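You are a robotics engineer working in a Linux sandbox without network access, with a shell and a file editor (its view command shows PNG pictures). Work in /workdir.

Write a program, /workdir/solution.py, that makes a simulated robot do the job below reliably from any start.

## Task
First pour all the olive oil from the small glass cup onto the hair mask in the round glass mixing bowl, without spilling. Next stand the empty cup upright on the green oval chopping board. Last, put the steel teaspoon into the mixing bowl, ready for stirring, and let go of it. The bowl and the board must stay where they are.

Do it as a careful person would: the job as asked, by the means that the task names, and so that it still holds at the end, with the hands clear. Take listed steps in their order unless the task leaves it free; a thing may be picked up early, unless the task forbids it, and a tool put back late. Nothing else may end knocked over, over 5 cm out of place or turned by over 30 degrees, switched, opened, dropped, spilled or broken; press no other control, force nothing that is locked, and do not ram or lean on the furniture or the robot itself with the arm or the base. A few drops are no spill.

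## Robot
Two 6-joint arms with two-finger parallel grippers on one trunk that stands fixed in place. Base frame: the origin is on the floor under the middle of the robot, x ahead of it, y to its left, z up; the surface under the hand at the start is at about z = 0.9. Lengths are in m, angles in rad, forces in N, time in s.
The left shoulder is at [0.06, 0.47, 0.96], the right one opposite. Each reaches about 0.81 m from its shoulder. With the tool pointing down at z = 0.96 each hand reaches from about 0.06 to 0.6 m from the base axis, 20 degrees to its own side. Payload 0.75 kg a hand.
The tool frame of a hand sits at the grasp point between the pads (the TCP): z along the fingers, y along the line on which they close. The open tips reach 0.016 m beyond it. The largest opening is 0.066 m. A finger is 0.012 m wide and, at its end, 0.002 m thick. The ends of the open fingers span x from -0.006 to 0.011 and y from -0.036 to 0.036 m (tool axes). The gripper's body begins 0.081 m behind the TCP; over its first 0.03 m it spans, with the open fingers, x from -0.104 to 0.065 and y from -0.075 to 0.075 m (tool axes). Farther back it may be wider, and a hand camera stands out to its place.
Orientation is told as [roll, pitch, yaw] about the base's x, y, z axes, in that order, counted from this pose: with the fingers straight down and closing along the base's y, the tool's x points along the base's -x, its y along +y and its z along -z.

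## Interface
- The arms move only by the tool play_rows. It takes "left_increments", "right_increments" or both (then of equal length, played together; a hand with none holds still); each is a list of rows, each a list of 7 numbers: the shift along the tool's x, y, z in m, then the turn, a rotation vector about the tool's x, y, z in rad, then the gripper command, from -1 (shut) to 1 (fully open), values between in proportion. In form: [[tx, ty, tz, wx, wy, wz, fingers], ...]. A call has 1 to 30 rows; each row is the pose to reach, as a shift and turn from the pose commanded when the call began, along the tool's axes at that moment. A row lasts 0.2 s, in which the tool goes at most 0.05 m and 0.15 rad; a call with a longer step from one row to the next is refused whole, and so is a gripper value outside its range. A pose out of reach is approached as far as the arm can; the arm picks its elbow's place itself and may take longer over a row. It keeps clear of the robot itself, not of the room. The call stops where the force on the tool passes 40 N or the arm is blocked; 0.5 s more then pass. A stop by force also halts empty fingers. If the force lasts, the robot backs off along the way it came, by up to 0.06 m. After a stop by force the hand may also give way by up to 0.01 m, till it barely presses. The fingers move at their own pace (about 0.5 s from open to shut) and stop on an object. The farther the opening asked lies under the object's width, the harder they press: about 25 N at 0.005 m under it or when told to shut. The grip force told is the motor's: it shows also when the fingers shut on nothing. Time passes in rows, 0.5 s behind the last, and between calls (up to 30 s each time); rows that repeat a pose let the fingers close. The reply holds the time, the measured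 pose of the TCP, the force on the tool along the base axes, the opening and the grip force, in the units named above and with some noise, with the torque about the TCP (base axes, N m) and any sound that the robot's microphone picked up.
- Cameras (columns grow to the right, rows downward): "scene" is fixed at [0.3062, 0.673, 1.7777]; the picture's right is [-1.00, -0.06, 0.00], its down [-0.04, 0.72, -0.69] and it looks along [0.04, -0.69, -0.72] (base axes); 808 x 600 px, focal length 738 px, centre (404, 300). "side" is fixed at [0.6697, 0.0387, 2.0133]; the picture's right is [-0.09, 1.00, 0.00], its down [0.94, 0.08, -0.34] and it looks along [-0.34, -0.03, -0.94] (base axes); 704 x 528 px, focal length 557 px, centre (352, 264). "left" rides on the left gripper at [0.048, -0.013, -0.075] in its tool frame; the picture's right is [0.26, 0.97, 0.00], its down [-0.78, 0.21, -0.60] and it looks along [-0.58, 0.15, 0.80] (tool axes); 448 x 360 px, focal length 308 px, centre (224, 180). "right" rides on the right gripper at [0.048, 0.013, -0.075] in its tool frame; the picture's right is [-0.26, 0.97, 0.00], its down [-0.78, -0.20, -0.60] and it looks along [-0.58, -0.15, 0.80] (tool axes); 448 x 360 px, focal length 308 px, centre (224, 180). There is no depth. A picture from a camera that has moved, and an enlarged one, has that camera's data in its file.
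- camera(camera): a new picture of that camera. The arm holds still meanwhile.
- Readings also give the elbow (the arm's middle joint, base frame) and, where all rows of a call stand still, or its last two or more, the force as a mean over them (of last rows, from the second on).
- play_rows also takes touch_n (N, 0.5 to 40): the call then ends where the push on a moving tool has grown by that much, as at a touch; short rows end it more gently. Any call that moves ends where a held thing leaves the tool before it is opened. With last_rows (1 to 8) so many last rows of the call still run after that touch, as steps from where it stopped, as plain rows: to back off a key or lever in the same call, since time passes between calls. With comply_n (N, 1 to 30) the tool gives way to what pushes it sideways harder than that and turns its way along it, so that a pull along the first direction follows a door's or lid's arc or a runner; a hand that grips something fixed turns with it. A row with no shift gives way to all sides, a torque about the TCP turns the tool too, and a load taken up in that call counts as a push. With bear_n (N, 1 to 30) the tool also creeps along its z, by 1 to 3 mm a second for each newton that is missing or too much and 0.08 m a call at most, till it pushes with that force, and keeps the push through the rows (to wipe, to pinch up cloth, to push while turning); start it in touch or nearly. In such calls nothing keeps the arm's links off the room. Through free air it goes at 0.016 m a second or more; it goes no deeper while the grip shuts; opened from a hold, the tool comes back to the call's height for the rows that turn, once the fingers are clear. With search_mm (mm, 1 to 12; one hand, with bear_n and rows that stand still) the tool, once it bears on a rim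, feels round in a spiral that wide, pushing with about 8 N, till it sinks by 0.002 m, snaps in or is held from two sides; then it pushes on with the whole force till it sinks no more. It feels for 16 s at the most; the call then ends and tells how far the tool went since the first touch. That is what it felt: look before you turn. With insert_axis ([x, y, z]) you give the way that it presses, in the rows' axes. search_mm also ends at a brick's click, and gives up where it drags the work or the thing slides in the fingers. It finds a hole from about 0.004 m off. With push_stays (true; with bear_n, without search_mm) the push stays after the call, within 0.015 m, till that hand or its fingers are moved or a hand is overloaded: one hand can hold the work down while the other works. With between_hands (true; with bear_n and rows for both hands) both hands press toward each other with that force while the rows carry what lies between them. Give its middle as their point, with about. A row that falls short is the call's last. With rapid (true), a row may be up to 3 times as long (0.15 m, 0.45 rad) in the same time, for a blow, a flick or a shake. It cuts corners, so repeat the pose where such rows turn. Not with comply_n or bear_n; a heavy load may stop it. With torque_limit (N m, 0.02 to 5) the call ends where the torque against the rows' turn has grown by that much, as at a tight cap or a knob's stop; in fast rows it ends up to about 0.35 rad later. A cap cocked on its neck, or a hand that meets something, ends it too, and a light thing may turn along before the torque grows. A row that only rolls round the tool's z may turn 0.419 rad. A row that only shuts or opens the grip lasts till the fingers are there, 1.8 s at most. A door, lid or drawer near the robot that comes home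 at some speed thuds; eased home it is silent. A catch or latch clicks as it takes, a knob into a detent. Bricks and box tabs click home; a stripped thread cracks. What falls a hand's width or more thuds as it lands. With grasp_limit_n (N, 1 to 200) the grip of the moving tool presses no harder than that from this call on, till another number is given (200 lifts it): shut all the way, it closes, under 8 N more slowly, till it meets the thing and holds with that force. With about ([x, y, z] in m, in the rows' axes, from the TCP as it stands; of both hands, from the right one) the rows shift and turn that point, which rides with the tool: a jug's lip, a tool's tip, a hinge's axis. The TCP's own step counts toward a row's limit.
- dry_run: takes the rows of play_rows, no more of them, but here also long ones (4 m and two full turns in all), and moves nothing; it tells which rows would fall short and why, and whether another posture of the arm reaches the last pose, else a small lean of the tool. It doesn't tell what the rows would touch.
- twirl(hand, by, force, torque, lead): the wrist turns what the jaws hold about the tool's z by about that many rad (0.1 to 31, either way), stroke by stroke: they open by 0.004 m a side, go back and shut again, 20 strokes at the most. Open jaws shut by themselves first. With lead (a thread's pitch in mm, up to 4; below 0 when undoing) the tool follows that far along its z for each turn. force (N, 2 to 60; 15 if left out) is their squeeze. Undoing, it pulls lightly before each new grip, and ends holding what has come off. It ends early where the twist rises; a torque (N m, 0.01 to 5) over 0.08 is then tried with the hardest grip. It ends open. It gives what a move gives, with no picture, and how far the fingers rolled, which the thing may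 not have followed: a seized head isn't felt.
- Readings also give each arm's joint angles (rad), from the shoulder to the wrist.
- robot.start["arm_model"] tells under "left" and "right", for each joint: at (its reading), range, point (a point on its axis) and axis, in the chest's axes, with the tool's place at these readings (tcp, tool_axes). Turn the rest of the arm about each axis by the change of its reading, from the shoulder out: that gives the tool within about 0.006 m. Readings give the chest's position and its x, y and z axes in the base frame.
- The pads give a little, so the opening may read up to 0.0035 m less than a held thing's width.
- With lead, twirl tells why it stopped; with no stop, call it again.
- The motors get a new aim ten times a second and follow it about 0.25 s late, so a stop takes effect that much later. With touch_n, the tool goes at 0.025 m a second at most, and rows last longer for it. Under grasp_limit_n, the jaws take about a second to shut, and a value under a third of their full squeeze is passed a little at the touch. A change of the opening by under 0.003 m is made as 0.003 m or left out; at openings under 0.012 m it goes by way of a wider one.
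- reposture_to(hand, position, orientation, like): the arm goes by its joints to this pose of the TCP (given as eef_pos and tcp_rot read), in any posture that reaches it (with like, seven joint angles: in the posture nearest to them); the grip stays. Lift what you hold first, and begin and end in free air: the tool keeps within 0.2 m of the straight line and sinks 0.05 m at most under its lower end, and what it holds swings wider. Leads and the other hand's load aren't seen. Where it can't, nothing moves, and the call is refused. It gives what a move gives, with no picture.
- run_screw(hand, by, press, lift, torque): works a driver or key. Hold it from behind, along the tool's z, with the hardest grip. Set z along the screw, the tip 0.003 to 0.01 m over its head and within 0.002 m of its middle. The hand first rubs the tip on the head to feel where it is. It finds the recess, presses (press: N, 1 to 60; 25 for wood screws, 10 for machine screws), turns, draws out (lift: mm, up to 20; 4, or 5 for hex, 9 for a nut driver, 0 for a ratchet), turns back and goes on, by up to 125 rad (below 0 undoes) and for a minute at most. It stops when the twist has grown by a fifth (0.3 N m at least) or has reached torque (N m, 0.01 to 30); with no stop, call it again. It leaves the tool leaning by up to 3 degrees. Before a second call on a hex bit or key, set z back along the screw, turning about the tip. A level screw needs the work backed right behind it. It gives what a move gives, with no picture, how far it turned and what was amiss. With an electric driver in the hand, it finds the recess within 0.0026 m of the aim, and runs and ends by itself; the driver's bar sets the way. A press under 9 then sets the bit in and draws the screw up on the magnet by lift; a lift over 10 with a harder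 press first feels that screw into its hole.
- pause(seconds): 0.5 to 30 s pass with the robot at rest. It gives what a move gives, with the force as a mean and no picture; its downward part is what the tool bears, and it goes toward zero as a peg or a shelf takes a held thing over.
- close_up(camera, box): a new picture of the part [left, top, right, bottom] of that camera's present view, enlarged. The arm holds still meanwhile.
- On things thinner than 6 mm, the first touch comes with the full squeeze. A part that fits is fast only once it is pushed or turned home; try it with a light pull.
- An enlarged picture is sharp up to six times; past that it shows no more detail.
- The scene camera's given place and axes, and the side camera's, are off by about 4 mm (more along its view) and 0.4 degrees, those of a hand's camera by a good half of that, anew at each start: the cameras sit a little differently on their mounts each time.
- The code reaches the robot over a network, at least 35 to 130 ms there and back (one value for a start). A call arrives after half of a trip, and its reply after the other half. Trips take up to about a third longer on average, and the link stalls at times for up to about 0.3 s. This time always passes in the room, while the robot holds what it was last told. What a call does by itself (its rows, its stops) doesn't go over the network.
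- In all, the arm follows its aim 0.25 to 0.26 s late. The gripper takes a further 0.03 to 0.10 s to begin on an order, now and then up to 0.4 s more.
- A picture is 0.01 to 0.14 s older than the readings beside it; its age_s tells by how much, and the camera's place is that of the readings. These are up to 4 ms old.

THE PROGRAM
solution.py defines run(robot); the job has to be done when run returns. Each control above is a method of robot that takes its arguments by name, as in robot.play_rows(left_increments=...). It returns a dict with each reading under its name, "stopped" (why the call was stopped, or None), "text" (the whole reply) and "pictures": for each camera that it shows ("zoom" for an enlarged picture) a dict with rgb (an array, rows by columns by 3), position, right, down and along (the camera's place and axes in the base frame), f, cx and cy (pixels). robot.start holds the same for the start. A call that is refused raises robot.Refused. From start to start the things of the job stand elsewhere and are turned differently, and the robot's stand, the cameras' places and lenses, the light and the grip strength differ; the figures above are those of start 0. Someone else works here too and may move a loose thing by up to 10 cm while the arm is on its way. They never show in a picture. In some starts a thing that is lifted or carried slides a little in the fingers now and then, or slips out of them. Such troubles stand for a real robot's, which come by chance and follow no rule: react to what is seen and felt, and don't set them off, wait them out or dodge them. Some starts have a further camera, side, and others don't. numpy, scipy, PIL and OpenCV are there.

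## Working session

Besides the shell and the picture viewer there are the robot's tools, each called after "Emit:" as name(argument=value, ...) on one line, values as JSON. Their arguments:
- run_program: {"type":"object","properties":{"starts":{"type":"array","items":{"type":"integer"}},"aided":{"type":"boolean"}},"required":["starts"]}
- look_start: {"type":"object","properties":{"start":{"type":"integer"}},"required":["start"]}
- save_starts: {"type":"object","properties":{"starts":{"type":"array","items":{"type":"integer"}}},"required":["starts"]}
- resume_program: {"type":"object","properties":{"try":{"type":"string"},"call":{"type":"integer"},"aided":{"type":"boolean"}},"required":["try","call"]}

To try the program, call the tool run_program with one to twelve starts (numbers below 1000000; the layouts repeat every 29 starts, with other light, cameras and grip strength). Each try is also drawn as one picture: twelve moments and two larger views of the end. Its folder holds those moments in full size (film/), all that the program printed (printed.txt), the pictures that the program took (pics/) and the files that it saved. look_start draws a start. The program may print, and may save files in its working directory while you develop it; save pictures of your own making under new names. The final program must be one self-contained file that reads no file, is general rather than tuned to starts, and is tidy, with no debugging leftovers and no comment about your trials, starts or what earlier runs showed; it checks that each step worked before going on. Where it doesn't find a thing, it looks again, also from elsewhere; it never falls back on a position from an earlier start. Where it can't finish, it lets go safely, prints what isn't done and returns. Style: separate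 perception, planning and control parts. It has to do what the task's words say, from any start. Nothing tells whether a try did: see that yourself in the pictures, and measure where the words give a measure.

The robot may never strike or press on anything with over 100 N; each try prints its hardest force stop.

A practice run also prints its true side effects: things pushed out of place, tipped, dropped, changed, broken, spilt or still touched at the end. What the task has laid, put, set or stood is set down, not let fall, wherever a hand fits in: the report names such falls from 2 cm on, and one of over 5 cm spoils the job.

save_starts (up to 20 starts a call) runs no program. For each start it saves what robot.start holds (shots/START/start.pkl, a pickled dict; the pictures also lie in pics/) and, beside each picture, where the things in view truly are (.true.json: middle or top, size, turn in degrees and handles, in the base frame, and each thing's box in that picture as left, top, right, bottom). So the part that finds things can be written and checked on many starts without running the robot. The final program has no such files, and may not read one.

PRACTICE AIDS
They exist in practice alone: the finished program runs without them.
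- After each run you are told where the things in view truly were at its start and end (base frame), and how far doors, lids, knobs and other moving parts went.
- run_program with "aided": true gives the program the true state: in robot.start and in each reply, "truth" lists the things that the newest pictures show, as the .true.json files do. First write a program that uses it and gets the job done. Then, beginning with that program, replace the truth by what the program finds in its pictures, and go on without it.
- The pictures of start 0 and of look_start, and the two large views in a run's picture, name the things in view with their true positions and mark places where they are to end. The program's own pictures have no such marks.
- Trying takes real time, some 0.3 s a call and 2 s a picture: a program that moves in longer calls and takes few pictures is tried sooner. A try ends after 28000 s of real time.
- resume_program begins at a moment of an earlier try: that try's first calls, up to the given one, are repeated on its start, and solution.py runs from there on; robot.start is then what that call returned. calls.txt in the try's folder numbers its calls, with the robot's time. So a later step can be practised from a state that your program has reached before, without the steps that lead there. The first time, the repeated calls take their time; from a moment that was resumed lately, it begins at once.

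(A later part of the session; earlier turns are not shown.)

```bash
cd /workdir; cat src/a_geometry.py src/b_perception.py
```

```text
"""Pour the oil from the cup into the bowl, stand the cup on the board, put the teaspoon into the bowl.

The fixed cameras tell roughly where things are. The arms' readings are too inexact to act on that,
so each hand then finds its target with its own camera and looks again from close by.
The left hand takes the cup by its rim; the right hand takes the spoon by its handle.
"""
from collections import namedtuple
from itertools import product

import cv2
import numpy as np
from scipy.spatial.transform import Rotation

# ======================================================================================
# Geometry. A pose is a 4 x 4 matrix; a thing's origin is the middle of its foot.
# ======================================================================================

UP = np.array([0.0, 0.0, 1.0])
DOWN_AXES = np.diag([-1.0, 1.0, -1.0])

TABLE_Z = 0.9
CUP_HEIGHT, CUP_RIM, CUP_FOOT, CUP_FLARE = 0.051, 0.0381, 0.026, 0.11
BOWL_HEIGHT, BOWL_RIM, BOWL_FLOOR = 0.071, 0.0818, 0.005
MASK_LEVEL, MASK_RADIUS = 0.035, 0.0655
BOARD_HEIGHT, BOARD_AXES = 0.005, (0.1715, 0.124)
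# The spoon's edge as it lies on the counter, from the handle's end to the tip.
SPOON_X = [-0.070, -0.067, -0.058, -0.040, -0.020, 0.0, 0.018, 0.024, 0.028, 0.035, 0.045, 0.055, 0.064, 0.070]
SPOON_Y = [0.0015, 0.004, 0.0045, 0.004, 0.0033, 0.0026, 0.0021, 0.003, 0.009, 0.0132, 0.0145, 0.013, 0.009, 0.002]
SPOON_Z = [0.0025, 0.002, 0.0012, 0.003, 0.0068, 0.0105, 0.013, 0.012, 0.011, 0.0105, 0.0105, 0.0105, 0.0105, 0.0105]


def unit(v):
    return np.asarray(v, float) / np.linalg.norm(v)


def heading(angle):
    return np.array([np.cos(angle), np.sin(angle), 0.0])


def bearing(v):
    return np.arctan2(v[1], v[0])


def turn(vector):
    return Rotation.from_rotvec(vector).as_matrix()


def turn_vector(R):
    return Rotation.from_matrix(R).as_rotvec()


def pose(R, position):
    T = np.eye(4)
    T[:3, :3], T[:3, 3] = R, position
    return T


def pinned(R, point, place):
    """The pose with the axes R that puts its own point at the place."""
    return pose(R, place - R @ point)


def shifted(T, shift):
    return pose(T[:3, :3], T[:3, 3] + shift)


def inverse(T):
    return np.linalg.inv(T)


def apply(T, points):
    return np.asarray(points) @ T[:3, :3].T + T[:3, 3]


def blend(A, B, s):
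    R = turn(s * turn_vector(B[:3, :3] @ A[:3, :3].T)) @ A[:3, :3]
    return pose(R, A[:3, 3] + s * (B[:3, 3] - A[:3, 3]))


def distance(A, B):
    return np.linalg.norm(A[:3, 3] - B[:3, 3])


def angle(A, B):
    return np.linalg.norm(turn_vector(A[:3, :3].T @ B[:3, :3]))


def upright(T, height=0.0, yaw=None):
    """The pose set level about its point at this height."""
    yaw = bearing(T[:3, 0]) if yaw is None else yaw
    return pinned(turn(yaw * UP), height * UP, apply(T, height * UP))


def on_counter(T):
    return pose(upright(T)[:3, :3], [*T[:2, 3], TABLE_Z])


def circle(radius, z, n):
    a = np.arange(n) * 2 * np.pi / n
    return np.column_stack([radius * np.cos(a), radius * np.sin(a), np.full(n, z)])


# ======================================================================================
# Perception: colours propose where a thing is, its outline confirms and measures it.
# ======================================================================================

WORK_LOW, WORK_HIGH = (0.15, -0.7), (0.85, 0.65)
# How far off a first guess may be, in x, y, z and about x, y, z.
FIXED_SPREAD = (0.005, 0.005, 0.002, 0.005, 0.005, 0.05)
HAND_SPREAD = (0.01, 0.01, 0.01, 0.04, 0.04, 0.06)

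# A close look counts if this share of the outline is in view, and the fit has this score
# after a toll for each metre that it strays from the guess.
Check = namedtuple("Check", "spread seen score toll", defaults=(0.125, 0))
CUP_AHEAD = Check((0.01, 0.01, 0.01, 0.02, 0.02, 0.001), 0.35)
CUP_BELOW = Check((0.005, 0.005, 0.004, 0.02, 0.02, 0.001), 0.4, 0.13, 5)
CUP_ASTRIDE = Check(CUP_BELOW.spread, 0.35)
SPOON_AHEAD = Check((0.012, 0.012, 0.002, 0.03, 0.03, 0.06), 0.55, 0.09)
SPOON_BELOW = Check((0.007, 0.007, 0.002, 0.03, 0.03, 0.05), 0.33, 0.09)
CUP_AS_GRIPPED = Check((0.003, 0.002, 0.003, 0.01, 0.01, 0.01), 0.25, 0.16)
HELD = {"cup": Check((0.005, 0.002, 0.004, 0.02, 0.3, 0.02), 0.25, 0.14),
        "spoon": Check((0.005, 0.001, 0.002, 0.03, 0.15, 0.03), 0.15)}


def ramp(x, low, high):
    return np.clip((x - low) / (high - low), 0, 1)


def blur(image, sigma):
    return cv2.GaussianBlur(image, (0, 0), sigma)


def disc(radius):
    n = 2 * int(radius) + 1
    return cv2.getStructuringElement(cv2.MORPH_ELLIPSE, (n, n))


class View:
    """One picture with its camera; colours are given relative to the counter's own."""

    def __init__(self, picture, white=None):
        self.origin = np.array(picture["position"], float)
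        self.axes = Rotation.from_matrix(np.array([picture[k] for k in ("right", "down", "along")]).T).as_matrix()
        self.f, self.middle = picture["f"], np.array([picture["cx"] - 0.5, picture["cy"] - 0.5])
        self.rgb = np.asarray(picture["rgb"], np.float32)
        self.rgb = self.rgb / (self._counter_colour() if white is None else white)

    def project(self, points):
        d = (np.asarray(points) - self.origin) @ self.axes
        return self.middle + self.f * d[..., :2] / np.maximum(d[..., 2:], 1e-3)

    def colours(self, points):
        uv = self.project(points).astype(np.float32)
        return cv2.remap(self.rgb, uv[..., 0], uv[..., 1], cv2.INTER_LINEAR)

    def plan(self, low, high, z, step):
        """The colours seen on a level grid, and the grid's points."""
        xs, ys = np.arange(low[0], high[0], step), np.arange(low[1], high[1], step)
        points = np.stack(np.broadcast_arrays(xs[:, None], ys[None, :], z), -1)
        return self.colours(points), points

    def facing(self, point, half, step):
        """The same picture as from a camera aimed at the point, with step metres a pixel there."""
        along = unit(point - self.origin)
        right = unit(np.cross(self.axes[:, 1], along))
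        down = np.cross(along, right)
        n = int(half / step)
        span = np.arange(-n, n + 1) * step
        rgb = self.colours(point + span[None, :, None] * right + span[:, None, None] * down)
        return View({"position": self.origin, "right": right, "down": down, "along": along, "rgb": rgb,
                     "f": np.linalg.norm(point - self.origin) / step, "cx": n + 0.5, "cy": n + 0.5}, np.float32(1))

    def _counter_colour(self):
        px = self.plan(WORK_LOW, WORK_HIGH, TABLE_Z, 0.004)[0].reshape(-1, 3)
        px = px[(px.min(1) > 0.68 * px.max(1)) & (px.min(1) > 50)]
        if len(px) < 50:
            return np.float32(max(np.percentile(self.rgb, 75), 50))
        return np.median(px[px.sum(1) >= np.percentile(px.sum(1), 30)], axis=0)


def hidden(rgb, size):
    """Where the picture ends or shows something large and dark, as the robot is."""
    dark = cv2.morphologyEx((rgb.max(-1) < 0.42).astype(np.uint8), cv2.MORPH_OPEN, disc(size))
    return cv2.dilate(dark | (rgb.max(-1) == 0).astype(np.uint8), disc(3)) > 0


def hues(rgb):
    green = np.maximum(rgb[..., 1], 1e-3)
    return rgb[..., 0] / green, rgb[..., 2] / green


def mask_colour(rgb):
    """The mask's pale yellow, or the glare on it."""
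    red, blue = hues(rgb)
    yellow = ramp(blue, 0.9, 0.78) * ramp(red, 0.88, 0.95)
    return np.maximum(yellow, 0.65 * ramp(rgb[..., 1], 1.12, 1.25))


def oil_colour(rgb):
    red, blue = hues(rgb)
    deep = np.maximum(ramp(blue, 0.5, 0.4), 0.8 * ramp(rgb[..., 1], 0.9, 0.8))
    return ramp(blue, 0.85, 0.7) * ramp(red, 0.86, 0.93) * deep


def board_colour(rgb):
    red, blue = hues(rgb)
    return ramp(red, 0.93, 0.87) * ramp(blue, 0.92, 0.82)


def steel_colour(rgb):
    """What stands out from bare counter as a thin, dark or glittering thing."""
    grey = np.clip(rgb.mean(-1) * 160, 0, 255).astype(np.uint8)
    ground = cv2.medianBlur(grey, 45).astype(np.float32) + 1
    rough = cv2.morphologyEx(grey, cv2.MORPH_GRADIENT, disc(1)) / ground
    bare = ramp(ground, 70, 100) * ramp(blur(np.abs(np.minimum(hues(rgb)[1], 2) - 1), 6), 0.22, 0.12)
    return np.maximum(ramp(np.abs(grey / ground - 1), 0.06, 0.25), ramp(rough, 0.12, 0.35)) * bare


def ring(radius, z, n, eye=None, half_width=0.0):
    """Edge points and tangents of a circle, or of both sides of a round bead as the eye sees it."""
    points, tangents = circle(radius, z, n), np.cross(UP, circle(1, 0, n))
    if eye is None:
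        return points, tangents
    side = np.cross(tangents, points - eye)
    side *= half_width / np.linalg.norm(side, axis=1, keepdims=True)
    return np.vstack([points + side, points - side]), np.vstack([tangents, tangents])


def cup_outline(eye):
    return ring(CUP_RIM, CUP_HEIGHT - 0.0012, 48, eye, 0.0012)


def near_rim_outline(eye):
    """The part of a held cup's rim that the inner finger does not hide."""
    points, tangents = ring(CUP_RIM + 0.001, CUP_HEIGHT - 0.0007, 144, eye, 0.0007)
    shown = points @ heading(bearing(eye) - 0.8) > CUP_RIM * np.cos(1.2)
    return points[shown], tangents[shown]


def bowl_outline(eye):
    parts = ring(BOWL_RIM, BOWL_HEIGHT - 0.002, 48, eye, 0.002), ring(MASK_RADIUS, MASK_LEVEL, 64)
    return tuple(np.vstack(part) for part in zip(*parts))


def spoon_outline(eye):
    side = np.column_stack([SPOON_X, SPOON_Y, SPOON_Z])
    loop = np.vstack([side, side[::-1] * [1, -1, 1], side[:1]])
    way = np.concatenate([[0], np.cumsum(np.linalg.norm(np.diff(loop, axis=0), axis=1))])

    def at(s):
        return np.column_stack([np.interp(s % way[-1], way, loop[:, k]) for k in range(3)])

    s = np.linspace(0, way[-1], 110, endpoint=False)
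    return at(s), (at(s + 0.001) - at(s - 0.001)) / 0.002


def oval(a, b):
    return lambda x, y: np.hypot(x / a, y / b) < 1


def spoon_shape(x, y):
    return (np.abs(x) < SPOON_X[-1]) & (np.abs(y) < np.interp(x, SPOON_X, SPOON_Y) + 0.001)


# A thing shows as a patch of a colour and shape at a level over the counter, searched for on a grid,
# and as an outline, fitted with step metres a pixel. A sighting counts if it has the least merit
# and lies within reach of the place, if any, at which the thing is expected.
Patch = namedtuple("Patch", "colour shape radius level border yaws grid")
Kind = namedtuple("Kind", "name patch outline step least reach", defaults=(None, None, 0.06, 0.15))
CUP = Kind("cup", Patch(oil_colour, oval(0.028, 0.028), 0.04, 0.014, (0.006, 0.02), 1, 0.003), cup_outline, 0.0007)
BOWL = Kind("bowl", Patch(mask_colour, oval(0.064, 0.064), 0.085, MASK_LEVEL, (0.006, 0.02), 1, 0.004),
            bowl_outline, 0.0012)
SPOON = Kind("spoon", Patch(steel_colour, spoon_shape, 0.072, 0.007, (0.005, 0.018), 72, 0.0015),
             spoon_outline, 0.0007, 0.105)
BOARD = Kind("board", Patch(board_colour, oval(*BOARD_AXES), 0.172, BOARD_HEIGHT, (0.005, 0.04), 24, 0.005))
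JUG = Kind("jug", Patch(mask_colour, oval(0.052, 0.052), 0.065, 0.068, (0.008, 0.02), 1, 0.004))
HELD_CUP = Kind("cup", None, near_rim_outline, 0.0005)
HELD_SPOON = Kind("spoon", None, spoon_outline, 0.00045)
EMPTY_CUP = CUP._replace(patch=None, least=0.085, reach=0.07)
SPOON_BEHIND_GLASS = SPOON._replace(least=0.07, reach=0.025)
FAINT = {CUP: EMPTY_CUP, SPOON: SPOON_BEHIND_GLASS}


def candidates(view, patch, near=None, reach=None, count=3):
    """The places on the counter whose colours are most like the patch, as (likeness, pose)."""
    low, high = (WORK_LOW, WORK_HIGH) if near is None else (near[:2, 3] - reach, near[:2, 3] + reach)
    margin = patch.radius + patch.border[1]
    rgb, points = view.plan(np.subtract(low, margin), np.add(high, margin), TABLE_Z + patch.level, patch.grid)
    colour = np.where(hidden(rgb, 0.012 / patch.grid), 0.3, patch.colour(rgb)).astype(np.float32)
    n = int(margin / patch.grid)
    x, y = np.mgrid[-n:n + 1, -n:n + 1] * patch.grid
    yaws, scores = np.arange(patch.yaws) * 2 * np.pi / patch.yaws, []
    for a in yaws:
        body = patch.shape(np.cos(a) * x + np.sin(a) * y, np.cos(a) * y - np.sin(a) * x)
        away = cv2.distanceTransform((~body).astype(np.uint8), cv2.DIST_L2, 5) * patch.grid
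        around = (away > patch.border[0]) & (away < patch.border[1])
        stencil = (body / body.sum() - around / around.sum()).astype(np.float32)
        scores.append(cv2.matchTemplate(colour, stencil, cv2.TM_CCORR))
    score, yaw, points = np.max(scores, 0), yaws[np.argmax(scores, 0)], points[n:-n, n:-n]
    found = []
    for _ in range(count):
        i = np.unravel_index(score.argmax(), score.shape)
        found.append((float(score[i]), pose(turn(yaw[i] * UP), [*points[i][:2], TABLE_Z])))
        score[np.linalg.norm(points - points[i], axis=-1) < patch.radius] = -1
    return found


def edge_maps(rgb, unseen, directions=8):
    """For each direction, how sharply the picture changes along it."""
    smooth = blur(np.sqrt(rgb), 0.8)
    gx, gy = cv2.Sobel(smooth, -1, 1, 0) / 8, cv2.Sobel(smooth, -1, 0, 1) / 8
    maps = []
    for a in np.arange(directions) * np.pi / directions:
        c, s = np.float32(np.cos(a)), np.float32(np.sin(a))
        edge = np.maximum(np.abs(c * gx + s * gy) - 0.7 * np.abs(c * gy - s * gx), 0).max(-1)
        maps.append(np.where(unseen, 0, edge / (edge + 0.012)).astype(np.float32))
    return maps


Fit = namedtuple("Fit", "pose score seen stray")


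def fit_outline(view, kind, guess, spread, pivot=None):
    """The pose near the guess in which the thing's outline lies best on the picture's edges.

    The spread counts along and about the pivot's axes; by default these are the base's, at the outline's middle."""
    points, tangents = kind.outline(apply(inverse(guess), view.origin))
    points, tangents = apply(guess, points), tangents @ guess[:3, :3].T
    spread, middle = np.asarray(spread, float), points.mean(0)
    pivot = pose(np.eye(3), middle) if pivot is None else pivot
    arms = apply(inverse(pivot), points)
    half = 1.25 * np.linalg.norm(points - middle, axis=1).max() + 3 * spread[:3].max()
    patch = view.facing(middle, half, kind.step)
    unseen = hidden(patch.rgb, 7)
    maps = edge_maps(patch.rgb, unseen)
    size, start = len(unseen), patch.project(points)
    normals = (patch.project(points + 1e-4 * tangents) - start) @ [[0, 1], [-1, 0]]
    normals /= np.linalg.norm(normals, axis=1, keepdims=True)
    rows = np.float32(size * (np.round(np.arctan2(normals[:, 1], normals[:, 0]) / np.pi * len(maps)) % len(maps)))

    def pixels(changes):
        moved = apply(pivot, changes[:, None, :3] + arms @ turn(changes[:, 3:]).transpose(0, 2, 1))
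        return np.clip(patch.project(moved), 0, size - 1).astype(np.float32)

    def match(changes, stack):
        uv = pixels(changes)
        return cv2.remap(stack, uv[..., 0], uv[..., 1] + rows, cv2.INTER_LINEAR).mean(1)

    def merit(changes, stack):
        return match(changes, stack) - 0.0015 * ((changes / spread) ** 2).sum(1)

    jacobian = ((pixels(np.eye(6) * 1e-3) - start) * normals).sum(-1) / 1e-3
    random = np.random.default_rng(0)
    x = random.normal(size=(8000, 6)) * spread
    for sigma, keep in ((3.0, 80), (1.5, 40), (0.7, 15)):
        toll = 0.06 / (sigma + 0.3)
        stack = np.vstack([np.where(unseen, 0, blur(m, sigma) - blur(m, sigma + 4) - toll) for m in maps])
        shape = np.linalg.inv(jacobian @ jacobian.T / len(points) / sigma ** 2 + np.diag(2 / spread ** 2))
        x = x[np.argsort(-merit(x, stack))[:keep]]
        for scale in (1.0, 1.0, 0.7, 0.7, 0.5, 0.4, 0.3, 0.2):
            tries = x[:, None] + scale * random.normal(size=(keep, 24, 6)) @ np.linalg.cholesky(shape).T
            tries[:, 0] = x
            x = tries[np.arange(keep), merit(tries.reshape(-1, 6), stack).reshape(keep, -1).argmax(1)]
    best = x[merit(x, stack).argmax()]
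    u, v = np.round(pixels(best[None])[0]).astype(int).T
    seen = 1 - unseen[v, u].mean()
    score = (match(best[None], stack)[0] + toll * seen) / max(seen, 0.25)
    place = pivot @ pose(turn(best[3:]), best[:3]) @ inverse(pivot) @ guess
    return Fit(place, float(score), seen, np.linalg.norm(best[:3]))


def confirm(view, kind, guess, check, pivot=None):
    """The thing's pose if the picture shows it close to the guess, else None."""
    fit = fit_outline(view, kind, guess, check.spread, pivot)
    return fit.pose if fit.seen > check.seen and fit.score - check.toll * fit.stray > check.score else None


Sighting = namedtuple("Sighting", "merit pose")


def find(view, kind, spread, near=None):
    """The best supported sighting of the thing, or None. Clear glass is found only near a given place."""
    if kind.patch:
        guesses = [guess for guess in candidates(view, kind.patch, near, kind.reach) if guess[0] > 0.25]
    else:
        offsets = np.linspace(-kind.reach, kind.reach, 5)
        guesses = [(0.5, shifted(near, [x, y, 0])) for x, y in product(offsets, offsets)]
        spread = (0.015, 0.015, *spread[2:])
    sightings = []
    for likeness, place in guesses:
        fit = fit_outline(view, kind, place, spread) if kind.outline else Fit(place, 1, 1, 0)
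        merit = likeness * fit.score * min(fit.seen / 0.7, 1)
        if fit.score > 0.12 and merit > kind.least:
            sightings.append(Sighting(merit, fit.pose))
    return max(sightings, key=lambda s: s.merit, default=None)


def spoon_dangles(view, spoon, tool):
    """Whether the picture fits a spoon that has slid and swung far down in the fingers better than one in this pose."""
    pinched, tip = np.array([apply(inverse(spoon), tool[:3, 3])[0], 0, 0.008]), [SPOON_X[-1], 0, SPOON_Z[-1]]
    slid = [spoon @ pinned(turn([0, swing, 0]), pinched - [slide, 0, 0], pinched)
            for swing, slide in product((0.45, 0.9, 1.3), (0, 0.02, 0.04))]
    held, *others = (fit_outline(view, HELD_SPOON, guess, HELD["spoon"].spread, tool) for guess in (spoon, *slid))
    better = [fit.pose for fit in others if fit.score > held.score + 0.025 and fit.seen > 0.25]
    return any(np.linalg.norm(apply(place, tip) - apply(spoon, tip)) > 0.044 for place in better)


def shows_handle(view, bowl):
    """Whether an unbroken thin line runs from the mask out over its edge, as the handle of a spoon in it does."""
    half, step = 0.11, 0.001
    middle = apply(fit_outline(view, BOWL, bowl, HAND_SPREAD).pose, MASK_LEVEL * UP)
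    rgb = view.plan(middle - half, middle + half, middle[2], step)[0]
    image = np.clip(blur(rgb, 0.7) * 160, 0, 255).astype(np.uint8)
    thin = cv2.dilate(cv2.absdiff(image, cv2.medianBlur(image, 21)).max(-1), disc(1)) / 160 * ~hidden(rgb, 8)
    at, slant, s = np.meshgrid(np.radians(range(360)), np.radians(range(-30, 31, 3)), np.linspace(-0.02, 0.035, 45))
    x, y = (np.round((half + MASK_RADIUS * f(at) + s * f(at + slant)) / step).astype(int) for f in (np.cos, np.sin))
    return np.percentile(thin[x, y], 8, axis=-1).max() > 0.15


def steps_across(view, frame, xs, ys, zs):
    """How the brightness changes along lines in the frame's y direction, one line for each x and z."""
    points = np.stack(np.broadcast_arrays(xs[:, None], ys[None, :], zs[:, None]), -1)
    return np.gradient(np.sqrt(view.colours(apply(frame, points))).mean(-1), axis=1)


def fingers_middle(view, tool, width):
    """Where, on the tool's y axis, the picture shows the middle between the dark fingers."""
    xs, ys, zs = np.full(12, -0.005), np.arange(-0.007, 0.007, 0.0001), np.linspace(-0.01, 0.008, 12)
    edges = [-side * steps_across(view, tool, xs, ys + side * width / 2, zs).mean(0) for side in (-1, 1)]
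    return np.mean([ys[edge.argmax()] for edge in edges])


def handle_middle(view, spoon, x):
    """The middle of the handle at this x of the spoon, or None. Its glints tell it from its smooth shadow."""
    xs, ys = np.linspace(x - 0.016, x + 0.02, 30), np.arange(-0.01, 0.01, 0.0002)
    glints = (steps_across(view, spoon, xs, ys, np.interp(xs, SPOON_X, SPOON_Z)) ** 2).mean(0)
    glints = np.convolve(glints, np.ones(33), "same")
    if glints.max() < 0.008:
        return None
    return apply(spoon, [x, ys[glints > 0.9 * glints.max()].mean(), np.interp(x, SPOON_X, SPOON_Z)])


def find_jug(views, others):
    """The tall blender jug, which holds the same yellow as the other things given, or None."""
    found = [Sighting(*c) for view in views for c in candidates(view, JUG.patch, count=4)]
    found = [s for s in found if s.merit > 0.35 and all(distance(s.pose, other) > 0.13 for other in others)]
    return max(found, key=lambda s: s.merit).pose if found else None


def oil_share(view, cup):
    """How much of the cup's floor shows the colour of oil."""
    rgb = view.colours(apply(cup, np.array([circle(r, 0.006, 24) for r in (0.005, 0.01, 0.015, 0.02)])))
    shown = rgb.max(-1) > 0
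    return float(oil_colour(rgb)[shown].sum() / max(shown.sum(), 1))
```

```bash
cd /workdir; cat src/c_planning.py src/d_control.py
```

```text
# ======================================================================================
# Planning: poses and paths that the arm reaches and that keep clear of things.
# A hold is the pose of the held thing in the tool frame.
# ======================================================================================

class Trouble(Exception):
    """A step did not go as planned."""


class Missing(Trouble):
    """Trying the step again would not help."""


class Kinematics:
    """Closed form model of an arm. Its joints: waist, upper arm and forearm elevation, roll, bend, twist."""

    def __init__(self, model, chest):
        points = np.array(model["point"]) + chest
        self.shoulder = points[1]
        self.upper = np.linalg.norm(points[3] - points[1])
        self.fore = np.linalg.norm(points[5] - points[3])
        self.hand = np.linalg.norm(np.array(model["tcp"]) + chest - points[5])

    def wrist(self, poses):
        return poses[..., :3, 3] - self.hand * poses[..., :3, 2] - self.shoulder

    def slack(self, poses):
        return self.upper + self.fore - np.linalg.norm(self.wrist(poses), axis=-1)

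    def joints(self, poses):
        x, y, z = np.moveaxis(self.wrist(poses), -1, 0)
        out, span = np.hypot(x, y), np.sqrt(x * x + y * y + z * z)
        cosine = (self.upper ** 2 + span ** 2 - self.fore ** 2) / (2 * self.upper * span)
        upper = np.arctan2(z, out) + np.arccos(np.clip(cosine, -1, 1))
        fore = np.arctan2(z - self.upper * np.sin(upper), out - self.upper * np.cos(upper))
        waist = np.arctan2(y, x)
        forearm = Rotation.from_euler("ZY", np.column_stack([waist.ravel(), -fore.ravel()])).as_matrix()
        R = np.swapaxes(forearm.reshape(*waist.shape, 3, 3), -1, -2) @ poses[..., :3, :3]
        roll, twist = np.arctan2(R[..., 1, 2], -R[..., 2, 2]), np.arctan2(R[..., 0, 1], -R[..., 0, 0])
        return np.stack([waist, upper, fore, roll, np.arccos(np.clip(R[..., 0, 2], -1, 1)), twist], -1)

    def tool(self, joints):
        waist, upper, fore, roll, bend, twist = joints
        forearm = Rotation.from_euler("ZY", [waist, -fore]).as_matrix()
        R = forearm @ Rotation.from_euler("XYZ", [roll, bend + np.pi / 2, twist]).as_matrix()
        elbow = self.shoulder + self.upper * (np.cos(upper) * heading(waist) + np.sin(upper) * UP)
        return pose(R, elbow + self.fore * forearm[:, 0] + self.hand * R[:, 2])

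    def room(self, paths):
        """How far each pose of the paths is from the arm's limits: 1 and more is easy, under 0 is beyond them."""
        q, slack = self.joints(paths), self.slack(paths)
        jump = np.abs(np.diff(q, axis=-2, prepend=q[..., :1, :])).max(-1)
        return np.min([(slack - 0.004) / 0.035, (q[..., 1] - 0.17) / 0.1, (3.03 - np.abs(q[..., 3])) / 0.3,
                       (q[..., 4] - 0.15) / 0.35, (2.18 - q[..., 4]) / 0.15, (3.04 - np.abs(q[..., 5])) / 0.04,
                       (2.0 - jump) / 0.5], axis=0)


def block(xs, ys, zs):
    return np.array(list(product(xs, ys, zs)), float)


HAND = np.vstack([block([0], [-0.02, 0.02], [0.016]),
                  block([-0.012, 0.012], [-0.034, 0.034], [-0.02]),
                  block([-0.02, 0.02], [-0.046, 0.046], [-0.05]),
                  block([-0.04, 0, 0.035], np.linspace(-0.075, 0.075, 7), [-0.081, -0.13]),
                  block([-0.104, -0.07], [-0.025, 0.025], [-0.081, -0.13]),
                  block([0.035, 0.065], [-0.035, 0, 0.035], [-0.066, -0.09, -0.115]),
                  circle(0.04, -0.17, 8), circle(0.04, -0.23, 8)])
BODIES = {"cup": np.vstack([circle(CUP_FOOT, 0, 12), circle(CUP_RIM, CUP_HEIGHT, 12)]),
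          "spoon": np.column_stack([SPOON_X, np.zeros(len(SPOON_X)), SPOON_Z])}
# Things to keep clear of, as upright tubes: inner radius, outer radius, height.
TUBES = {"bowl": [(0.072, 0.085, BOWL_HEIGHT), (-1, 0.085, MASK_LEVEL)],
         "cup": [(-1, 0.04, CUP_HEIGHT + BOARD_HEIGHT)],
         "jug": [(-1, 0.11, 0.225)]}

# The height of a thing's point to look at, and the camera's distance from it.
LOOKS = {"bowl": (0.06, 0.28), "cup": (0.04, 0.22), "spoon": (0, 0.26), "board": (0, 0.34)}

Hold = namedtuple("Hold", "name pose")
# The tool's pose in the spoon's frame and the x at which it grips. A pinch that is not square only serves to slide it.
Pinch = namedtuple("Pinch", "pose x square")

RIM_PINCH_DEPTH, RIM_PINCH_RADIUS = 0.004, 0.035
RIM_CLEARANCE = 0.028  # this far back from the pinch, the fingertips are still just over the rim
CUP_LIP = np.array([0, -CUP_RIM, CUP_HEIGHT])
POUR_TILTS = np.radians(np.arange(0, 116, 5))
POUR_GAP = 0.025
CARRY_GAP, CARRY_SLOPE = 0.03, 1.0
DANGLES = {"cup": 0.075, "spoon": 0.15}  # how far from the TCP a thing can come to hang if it slides in the fingers
# Where on the handle and at what pitch to grip, best first.
SPOON_GRIPS = [(-0.012, -0.15), (-0.012, -0.3), (-0.012, 0), (-0.012, -0.45), (-0.025, -0.15), (-0.025, 0),
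               (-0.025, 0.15), (-0.025, -0.3), (0, -0.3), (0, -0.45)]
FINGERTIPS = np.array([0, 0, 0.016])
SPOON_TIP = np.array([0.062, 0, 0.004])
SPOON_SLOPES = np.radians([46, 43, 40, 49, 52, 55])


def body(hold):
    """Points all over the hand and what it holds, in the tool frame."""
    return np.vstack([HAND, apply(hold.pose, BODIES[hold.name])]) if hold else HAND


def hand_axes(azimuth, pitch):
    """Fingers pointing down, then pitched towards the azimuth; they close across it."""
    return turn(azimuth * UP) @ turn([0, -pitch, 0]) @ DOWN_AXES


def rim_pinch(pitch):
    """The tool's pose, in the cup's frame, when it pinches the wall on the cup's +y side."""
    return pose(turn([-CUP_FLARE, 0, 0]) @ hand_axes(0, pitch), [0, RIM_PINCH_RADIUS, CUP_HEIGHT - RIM_PINCH_DEPTH])


def handle_pinch(x, pitch, azimuth, roll):
    """The tool's pose, in the spoon's frame, with the fingertips on the counter beside the handle."""
    return pinned(turn([roll, 0, 0]) @ hand_axes(azimuth, pitch), FINGERTIPS, np.array([x, 0, 0]))


def spoon_pinches():
    """The ways to pinch the handle, with their costs. A square pinch has the camera on the head's side."""
    for (rank, (x, pitch)), yaw in product(enumerate(SPOON_GRIPS), np.linspace(-0.2, 0.2, 11)):
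        yield 0.1 * rank + 8 * abs(yaw), Pinch(handle_pinch(x, pitch, np.pi + yaw, 0), x, True)
    slants = (0, 0.25, -0.25, 0.5, -0.5)
    for x, side, pitch, yaw, roll in product((-0.012, 0.01, -0.035, -0.055), (np.pi, 0), slants, slants, slants):
        cost = 5 + 20 * abs(x + 0.012) + abs(pitch) + 3 * abs(yaw) + 3 * abs(roll)
        yield cost, Pinch(handle_pinch(x, pitch, side + yaw, roll), x, False)


class Planner:
    """Chooses the motions of one arm among the things whose places are known."""

    def __init__(self, kinematics, places):
        self.kin, self.places = kinematics, places

    def azimuth(self, place):
        return bearing(place[:3, 3] - self.kin.shoulder)

    def clearance(self, paths, points, ignore):
        world = points @ np.swapaxes(paths[..., :3, :3], -1, -2) + paths[..., None, :3, 3]
        gaps = [] if "counter" in ignore else [world[..., 2] - TABLE_Z]
        for name, tubes in TUBES.items():
            if name in self.places and name not in ignore:
                r = np.linalg.norm(world[..., :2] - self.places[name][:2, 3], axis=-1)
                for inner, outer, height in tubes:
                    aside, above = np.maximum(r - outer, inner - r), world[..., 2] - TABLE_Z - height
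                    outside = np.hypot(np.maximum(aside, 0), np.maximum(above, 0))
                    gaps.append(outside + np.minimum(np.maximum(aside, above), 0))
        return np.min(gaps, axis=0).min(-1) if gaps else np.ones(paths.shape[:-2])

    def cheapest(self, what, options, margin=0.04, hold=None, ignore=()):
        """Of options (cost, path, result), the result whose path is cheap, easy for the arm and clear of things."""
        if not options:
            raise Trouble(f"no way to {what}")
        costs, paths, results = zip(*options)
        paths, ignore = np.array(paths), (*ignore, hold and hold.name)
        room = np.array([self.kin.room(paths), self.clearance(paths, body(hold), ignore) / margin]).min(-1)
        costs = costs + 4 * (np.maximum(1 - room, 0) ** 2).sum(0) + np.where(room.min(0) < 0, np.inf, 0)
        if np.isinf(costs.min()):
            raise Trouble(f"no free way to {what}")
        return results[costs.argmin()]

    def above(self, start, height):
        """The pose this much higher, drawn towards the shoulder where the arm would be too short for it."""
        poses = [shifted(start, height * UP - draw * heading(self.azimuth(start))) for draw in np.linspace(0, 0.08, 9)]
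        return next((T for T in poses if self.kin.slack(T) > 0.02), poses[-1])

    def transit(self, start, goal, hold=None):
        """A path by the joints, arched upwards as far as needed."""
        a, b = self.kin.joints(np.array([start, goal]))
        options = []
        for arch in (0, 0.1, 0.2, 0.35, 0.5):
            lift = np.array([0, arch, arch, 0, 0, 0])
            path = [self.kin.tool(a + s * (b - a) + np.sin(np.pi * s) * lift) for s in np.linspace(0, 1, 25)[1:-1]]
            options.append((arch, path[2:-2], path + [goal]))
        return self.cheapest("move the hand", options, 0.05, hold)

    def look(self, place, name, hold):
        """A tool pose whose camera has the named thing at the place in view, clear of the fingers."""
        height, reach = LOOKS[name]
        options = []
        for yaw, pitch, far in product((0, -0.4, 0.4), (0.1, 0.3, 0.45, 0.6, 0.8), (1, 0.85)):
            sight = np.array([0.048, 0, -0.075]) + far * reach * np.array([-0.39, 0, 0.92])
            T = pinned(hand_axes(self.azimuth(place) + yaw, pitch), sight, place[:3, 3] + height * UP)
            options.append((abs(yaw) + abs(pitch - 0.3) + 3 * (1 - far), [T], T))
        return self.cheapest("look from above", options, 0.06, hold)

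    def cup_pinch(self, cup, bowl):
        """The pinch, in the cup's frame, and the direction to come from, such that the bowl stays in reach."""
        options = []
        for yaw, pitch in product(np.linspace(-0.9, 0.9, 13), np.radians([32, 38, 44])):
            azimuth, pinch = self.azimuth(cup) + yaw, rim_pinch(pitch)
            grasp = pose(turn(azimuth * UP), cup[:3, 3]) @ pinch
            pouring = pour_pose(bowl, Hold("cup", inverse(pinch)), self.azimuth(bowl) - 0.4, 0, 0.02, 0)
            path = [grasp, shifted(grasp, 0.06 * UP), shifted(grasp, -0.1 * grasp[:3, 2])]
            strain = max(0, 0.7 - self.kin.room(np.array([pouring]))[0])
            options.append((0.5 * abs(yaw) + pitch + 2 * strain, path, (pinch, azimuth)))
        return self.cheapest("reach the cup", options, 0.025, ignore=("cup", "counter"))

    def pour(self, bowl, hold):
        """The tool's poses from the first to the last tilt of the cup over the bowl."""
        options = []
        for yaw, short, lean in product(np.linspace(-0.9, 0.45, 10), np.linspace(0, 0.03, 4), (0, 0.1, 0.2, 0.3)):
            path = [pour_pose(bowl, hold, self.azimuth(bowl) + yaw, tilt, short, lean) for tilt in POUR_TILTS]
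            options.append((0.3 * abs(yaw + 0.3) + 1000 * (short + CUP_RIM * lean) ** 2 + 3 * lean, path, path))
        return self.cheapest("pour", options, 0.03, hold, ignore=("bowl",))

    def hug(self, path, hold):
        """The path at the least heights that keep hand and load clear, however the load hangs. Its ends stay."""
        path = np.array(path)
        ends = path[[0, -1], 2, 3]
        heights = ends.min() + np.linspace(0, 0.24, 49)
        raised = np.repeat(path[:, None], len(heights), 1)
        raised[..., 2, 3] = heights
        clear = self.clearance(raised, body(hold), (hold.name, "jug")) > CARRY_GAP
        clear &= self.clearance(raised, np.zeros((1, 3)), (hold.name, "jug", "counter")) > DANGLES[hold.name]
        needed = heights[clear.argmax(1)]
        needed[[0, -1]] = ends
        apart = np.linalg.norm(path[:, None, :2, 3] - path[None, :, :2, 3], axis=-1)
        path[1:-1, 2, 3] = (needed - CARRY_SLOPE * apart).max(1)[1:-1]
        return path

    def carry(self, start, goal, hold):
        """A path on which the held thing stays low, yet goes over everything in between."""
        options = []
        swing = bearing(goal[:3, 1]) - bearing(start[:3, 1])
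        for yaw, draw in product(swing + 2 * np.pi * np.array([0, 1, -1]), (0, 0.04, 0.08)):
            lean = turn_vector(start[:3, :3].T @ turn(-yaw * UP) @ goal[:3, :3])
            path = []
            for s in np.linspace(0, 1, 31):
                T = pose(turn(s * yaw * UP) @ start[:3, :3] @ turn(s * s * lean), blend(start, goal, s)[:3, 3])
                path.append(shifted(T, -draw * 2 * np.sqrt(s * (1 - s)) * heading(self.azimuth(T))))
            path = self.hug(path, hold)
            options.append((0.3 * abs(yaw) + 4 * draw, path[2:-2], list(path[1:])))
        return self.cheapest(f"carry the {hold.name}", options, 0.02, hold, ignore=("counter",))

    def set_down(self, spot, hold):
        """The tool's pose with the held cup upright on the spot."""
        options = []
        for yaw in np.linspace(-1.2, 1.2, 17):
            T = pose(turn((self.azimuth(spot) + yaw) * UP), spot[:3, 3]) @ inverse(hold.pose)
            path = [shifted(T, -0.02 * UP), shifted(T, 0.09 * UP)]
            options.append((0.3 * abs(yaw + 0.4), path, T))
        return self.cheapest("set the cup down", options, 0.03, hold, ignore=("counter",))

    def spoon_pinch(self, spoon, height, start=None):
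        """How to pinch the handle from this height. From a given start, the wrist is not to unwind."""
        options = []
        for cost, pinch in spoon_pinches():
            grasp = spoon @ pinch.pose
            if start is None or np.ptp(self.kin.joints(np.array([start, grasp]))[:, 5]) < 2:
                options.append((cost, [shifted(grasp, height * UP), grasp], pinch))
        return self.cheapest("reach the spoon", options, 0.015, ignore=("counter",))

    def draw_clear(self, start, pinch):
        """A tool pose to which the pinched spoon can be slid, so that it can then be taken squarely."""
        options, square = [], inverse(pinch.pose) @ handle_pinch(*SPOON_GRIPS[0], np.pi, 0)
        for way, far, yaw in product(np.linspace(-2.8, 0.4, 9), (0.06, 0.1, 0.14), np.linspace(-1.2, 1.2, 5)):
            goal = pose(turn(yaw * UP) @ start[:3, :3], start[:3, 3] + far * heading(way) + 0.003 * UP)
            spoon = apply(goal @ inverse(pinch.pose), BODIES["spoon"])
            grasp = np.array([shifted(goal @ square, 0.07 * UP), goal @ square])
            ease = min(self.kin.room(grasp).min(), self.clearance(grasp, HAND, ("counter",)).min() / 0.03, 1)
            if WORK_LOW[0] + 0.13 < spoon[:, 0].min():
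                path = [blend(start, goal, s) for s in (0.25, 0.5, 0.75, 1)]
                options.append((10 * far + 0.5 * abs(yaw) - 4 * ease, path, goal))
        return self.cheapest("draw the spoon clear", options, 0.015, ignore=("counter",))

    def put_in(self, bowl, hold, start=None):
        """The tool's poses high over the bowl, half way in, and where it lets the spoon go."""
        options = []
        for yaw, slope, short in product(np.linspace(-1.2, 1.2, 17), SPOON_SLOPES, (0, 0.008, 0.016)):
            azimuth = self.azimuth(bowl) + yaw
            rest = spoon_rest(bowl, azimuth, slope, short) @ inverse(hold.pose)
            top = TABLE_Z + BOWL_HEIGHT + DANGLES["spoon"] - rest[2, 3]
            path = [shifted(rest, up * UP - back * heading(azimuth)) for up, back in ((top, 0.06), (0.04, 0.012), (0, 0))]
            tight = max(0, 1 - self.clearance(rest, HAND, ("counter",)) / 0.016)
            cost = 0.3 * abs(yaw) + 3 * abs(slope - SPOON_SLOPES[0]) + 20 * short + 8 * tight ** 2
            if tight < 1:
                options.append((cost + (0 if start is None else angle(start, rest)), path, path))
        return self.cheapest("put the spoon in", options, 0.03, hold, ignore=("counter", "bowl"))


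def pour_pose(bowl, hold, azimuth, tilt, short, lean):
    """The tool's pose with the cup tilted sideways and its lip over the bowl's middle.

    For a far bowl, the lip may stay short of the middle and the cup may lean back."""
    R = turn(azimuth * UP) @ turn([0, -lean, 0]) @ turn([tilt, 0, 0])
    lip = apply(bowl, BOWL_HEIGHT * UP) + turn(azimuth * UP) @ [-short, -0.008, 0]
    T = pinned(R, CUP_LIP, lip) @ inverse(hold.pose)
    gap = apply(T, body(hold))[:, 2].min() - lip[2]
    return shifted(T, (np.interp(tilt, [0.4, 0.8], [CARRY_GAP + 0.005, POUR_GAP]) - gap) * UP)


def spoon_rest(bowl, azimuth, slope, short):
    """The spoon's pose with its tip on the bowl's floor, short of its middle, and its handle rising to the azimuth."""
    R = turn((azimuth + np.pi) * UP) @ turn([0, slope, 0])
    return bowl @ pinned(R, SPOON_TIP, (BOWL_FLOOR + 0.005) * UP - short * heading(azimuth))


# ======================================================================================
# Control: one arm. Its soft joints trail the aim, so moves carry the present lag along.
# ======================================================================================

FULL_OPENING = 0.066
OPENINGS = {"cup": 0.036, "spoon": 0.032}
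GRIP_WIDTHS = {"cup": (0.001, 0.014), "spoon": (0.0035, 0.012)}
PROBE_STEP = 0.0035
TOUCH_FORCE, REST_FORCE = 10, 4
ROW_TIME = 0.2


class Arm:
    def __init__(self, robot, side, places):
        self.robot, self.side, self.reply = robot, side, robot.start
        self.plan = Planner(Kinematics(robot.start["arm_model"][side], robot.start["chest position"]), places)
        self.home = pose(DOWN_AXES, self.plan.kin.shoulder + [0.24, 0, 0.2])
        self.aim, self.opening = self.tool, FULL_OPENING
        self.hold, self.pickup, self.let_go = None, None, {}

    @property
    def tool(self):
        R = Rotation.from_euler("xyz", self.reply[f"{self.side}_tcp_rot"]).as_matrix() @ DOWN_AXES
        return pose(R, self.reply[f"{self.side}_eef_pos"])

    @property
    def width(self):
        return self.reply[f"{self.side}_grip_width"]

    @property
    def push(self):
        return self.reply[f"{self.side}_contact_force"][2]

    def view(self):
        return View(self.robot.camera(camera=self.side)["pictures"][self.side])

    def play(self, aims):
        """Goes through the aims, one a row, and notices when it is stopped or loses its load."""
        for first in range(0, len(aims), 30):
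            batch, grip = aims[first:first + 30], 2 * self.opening / FULL_OPENING - 1
            steps = [inverse(self.aim) @ T for T in batch]
            rows = [[*D[:3, 3].tolist(), *turn_vector(D[:3, :3]).tolist(), grip] for D in steps]
            try:
                self.reply = self.robot.play_rows(**{f"{self.side}_increments": rows})
            except self.robot.Refused as refusal:
                raise Trouble(f"a move was refused: {refusal}") from refusal
            stopped, short = self.reply["stopped"] or "", "out of reach" in self.reply["text"]
            self.aim = self.tool if stopped or short else batch[-1]
            if self.hold and "left the tool" in stopped:
                name, self.hold = self.hold.name, None
                self.plan.places[name] = self.let_go[name] = pose(np.eye(3), [*self.tool[:2, 3], TABLE_Z])
                raise Trouble(f"the {name} slipped out of the fingers")
            if stopped or distance(self.aim, batch[-1]) > 0.02 or angle(self.aim, batch[-1]) > 0.1:
                raise Trouble(stopped or "a pose was out of reach")

    def follow(self, path, speed=0.1, rate=0.5, keep_lag=True):
        """Follows the poses, starting and ending gently."""
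        lag, twist = self.aim[:3, 3] - self.tool[:3, 3], self.aim[:3, :3] @ self.tool[:3, :3].T
        if keep_lag and np.linalg.norm(lag) < 0.04:
            path = [pose(twist @ T[:3, :3], T[:3, 3] + lag) for T in path]
        path = [self.aim, *path]
        times = np.cumsum([0] + [max(distance(A, B) / speed, angle(A, B) / rate, 1e-6) for A, B in zip(path, path[1:])])
        s = np.linspace(0, 1, int(times[-1] * 1.5 / ROW_TIME) + 2)[1:]
        marks = np.interp(s * s * (3 - 2 * s) * times[-1], times, np.arange(len(path)))
        legs = np.minimum(marks.astype(int), len(path) - 2)
        self.play([blend(path[i], path[i + 1], mark - i) for i, mark in zip(legs, marks)])

    def reach(self, goal, speed=0.08, tolerance=0.002, tries=4):
        """Goes straight to the goal and corrects until the readings agree with it."""
        for _ in range(tries):
            if distance(self.tool, goal) < tolerance and angle(self.tool, goal) < 0.025:
                break
            self.follow([goal], speed)

    def rise(self, height):
        self.reach(self.plan.above(self.tool, height), 0.06, 0.008, 2)

    def travel(self, goal):
        self.follow(self.plan.transit(self.tool, goal, self.hold), 0.1 if self.hold else 0.2, 0.7, keep_lag=False)

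    def carry(self, goal):
        self.follow(self.plan.carry(self.tool, goal, self.hold))

    def sidestep(self, aside):
        """Moves this far along the line on which the fingers close, until the readings agree."""
        way, start = self.tool[:3, 1], self.tool[:3, 3]
        for _ in range(4):
            rest = aside - (self.tool[:3, 3] - start) @ way
            if abs(rest) < 0.0008:
                break
            self.play([shifted(self.aim, rest * way)])

    def touch_down(self, free, depth):
        """Sinks by free, then in small steps until the hand stays behind and is pushed back; then eases off."""
        self.follow([shifted(self.tool, -free * UP)], 0.04)
        for _ in range(int(depth / PROBE_STEP)):
            before = self.tool[2, 3]
            self.play([shifted(self.aim, -PROBE_STEP * share * UP) for share in (0.5, 1)])
            if before - self.tool[2, 3] < 0.2 * PROBE_STEP and self.push > TOUCH_FORCE:
                break
        else:
            raise Trouble("no support was felt under the hand")
        for _ in range(5):
            if self.push > REST_FORCE:
                self.play([shifted(self.aim, 0.005 * UP)])

    def set_fingers(self, opening):
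        self.opening = opening
        self.play([self.aim] * 5)

    def grasp(self, hold):
        self.set_fingers(0)
        least, most = GRIP_WIDTHS[hold.name]
        if not least < self.width < most:
            raise Trouble(f"the fingers did not close on the {hold.name} as they should")
        self.hold, self.pickup = hold, self.tool

    def release(self, opening):
        if self.hold:
            self.plan.places[self.hold.name] = self.let_go[self.hold.name] = self.tool @ self.hold.pose
        self.hold = None
        self.set_fingers(opening)

    def set_back(self):
        """Sets the held thing down where it was taken, feeling for the counter from as high up as it may hang."""
        height = np.clip(self.tool[2, 3] - self.pickup[2, 3], 0.04, DANGLES[self.hold.name])
        self.carry(self.plan.above(self.pickup, height))
        self.touch_down(0.016, height + 0.06)
        self.release(OPENINGS[self.hold.name])
        self.rise(0.07)
```

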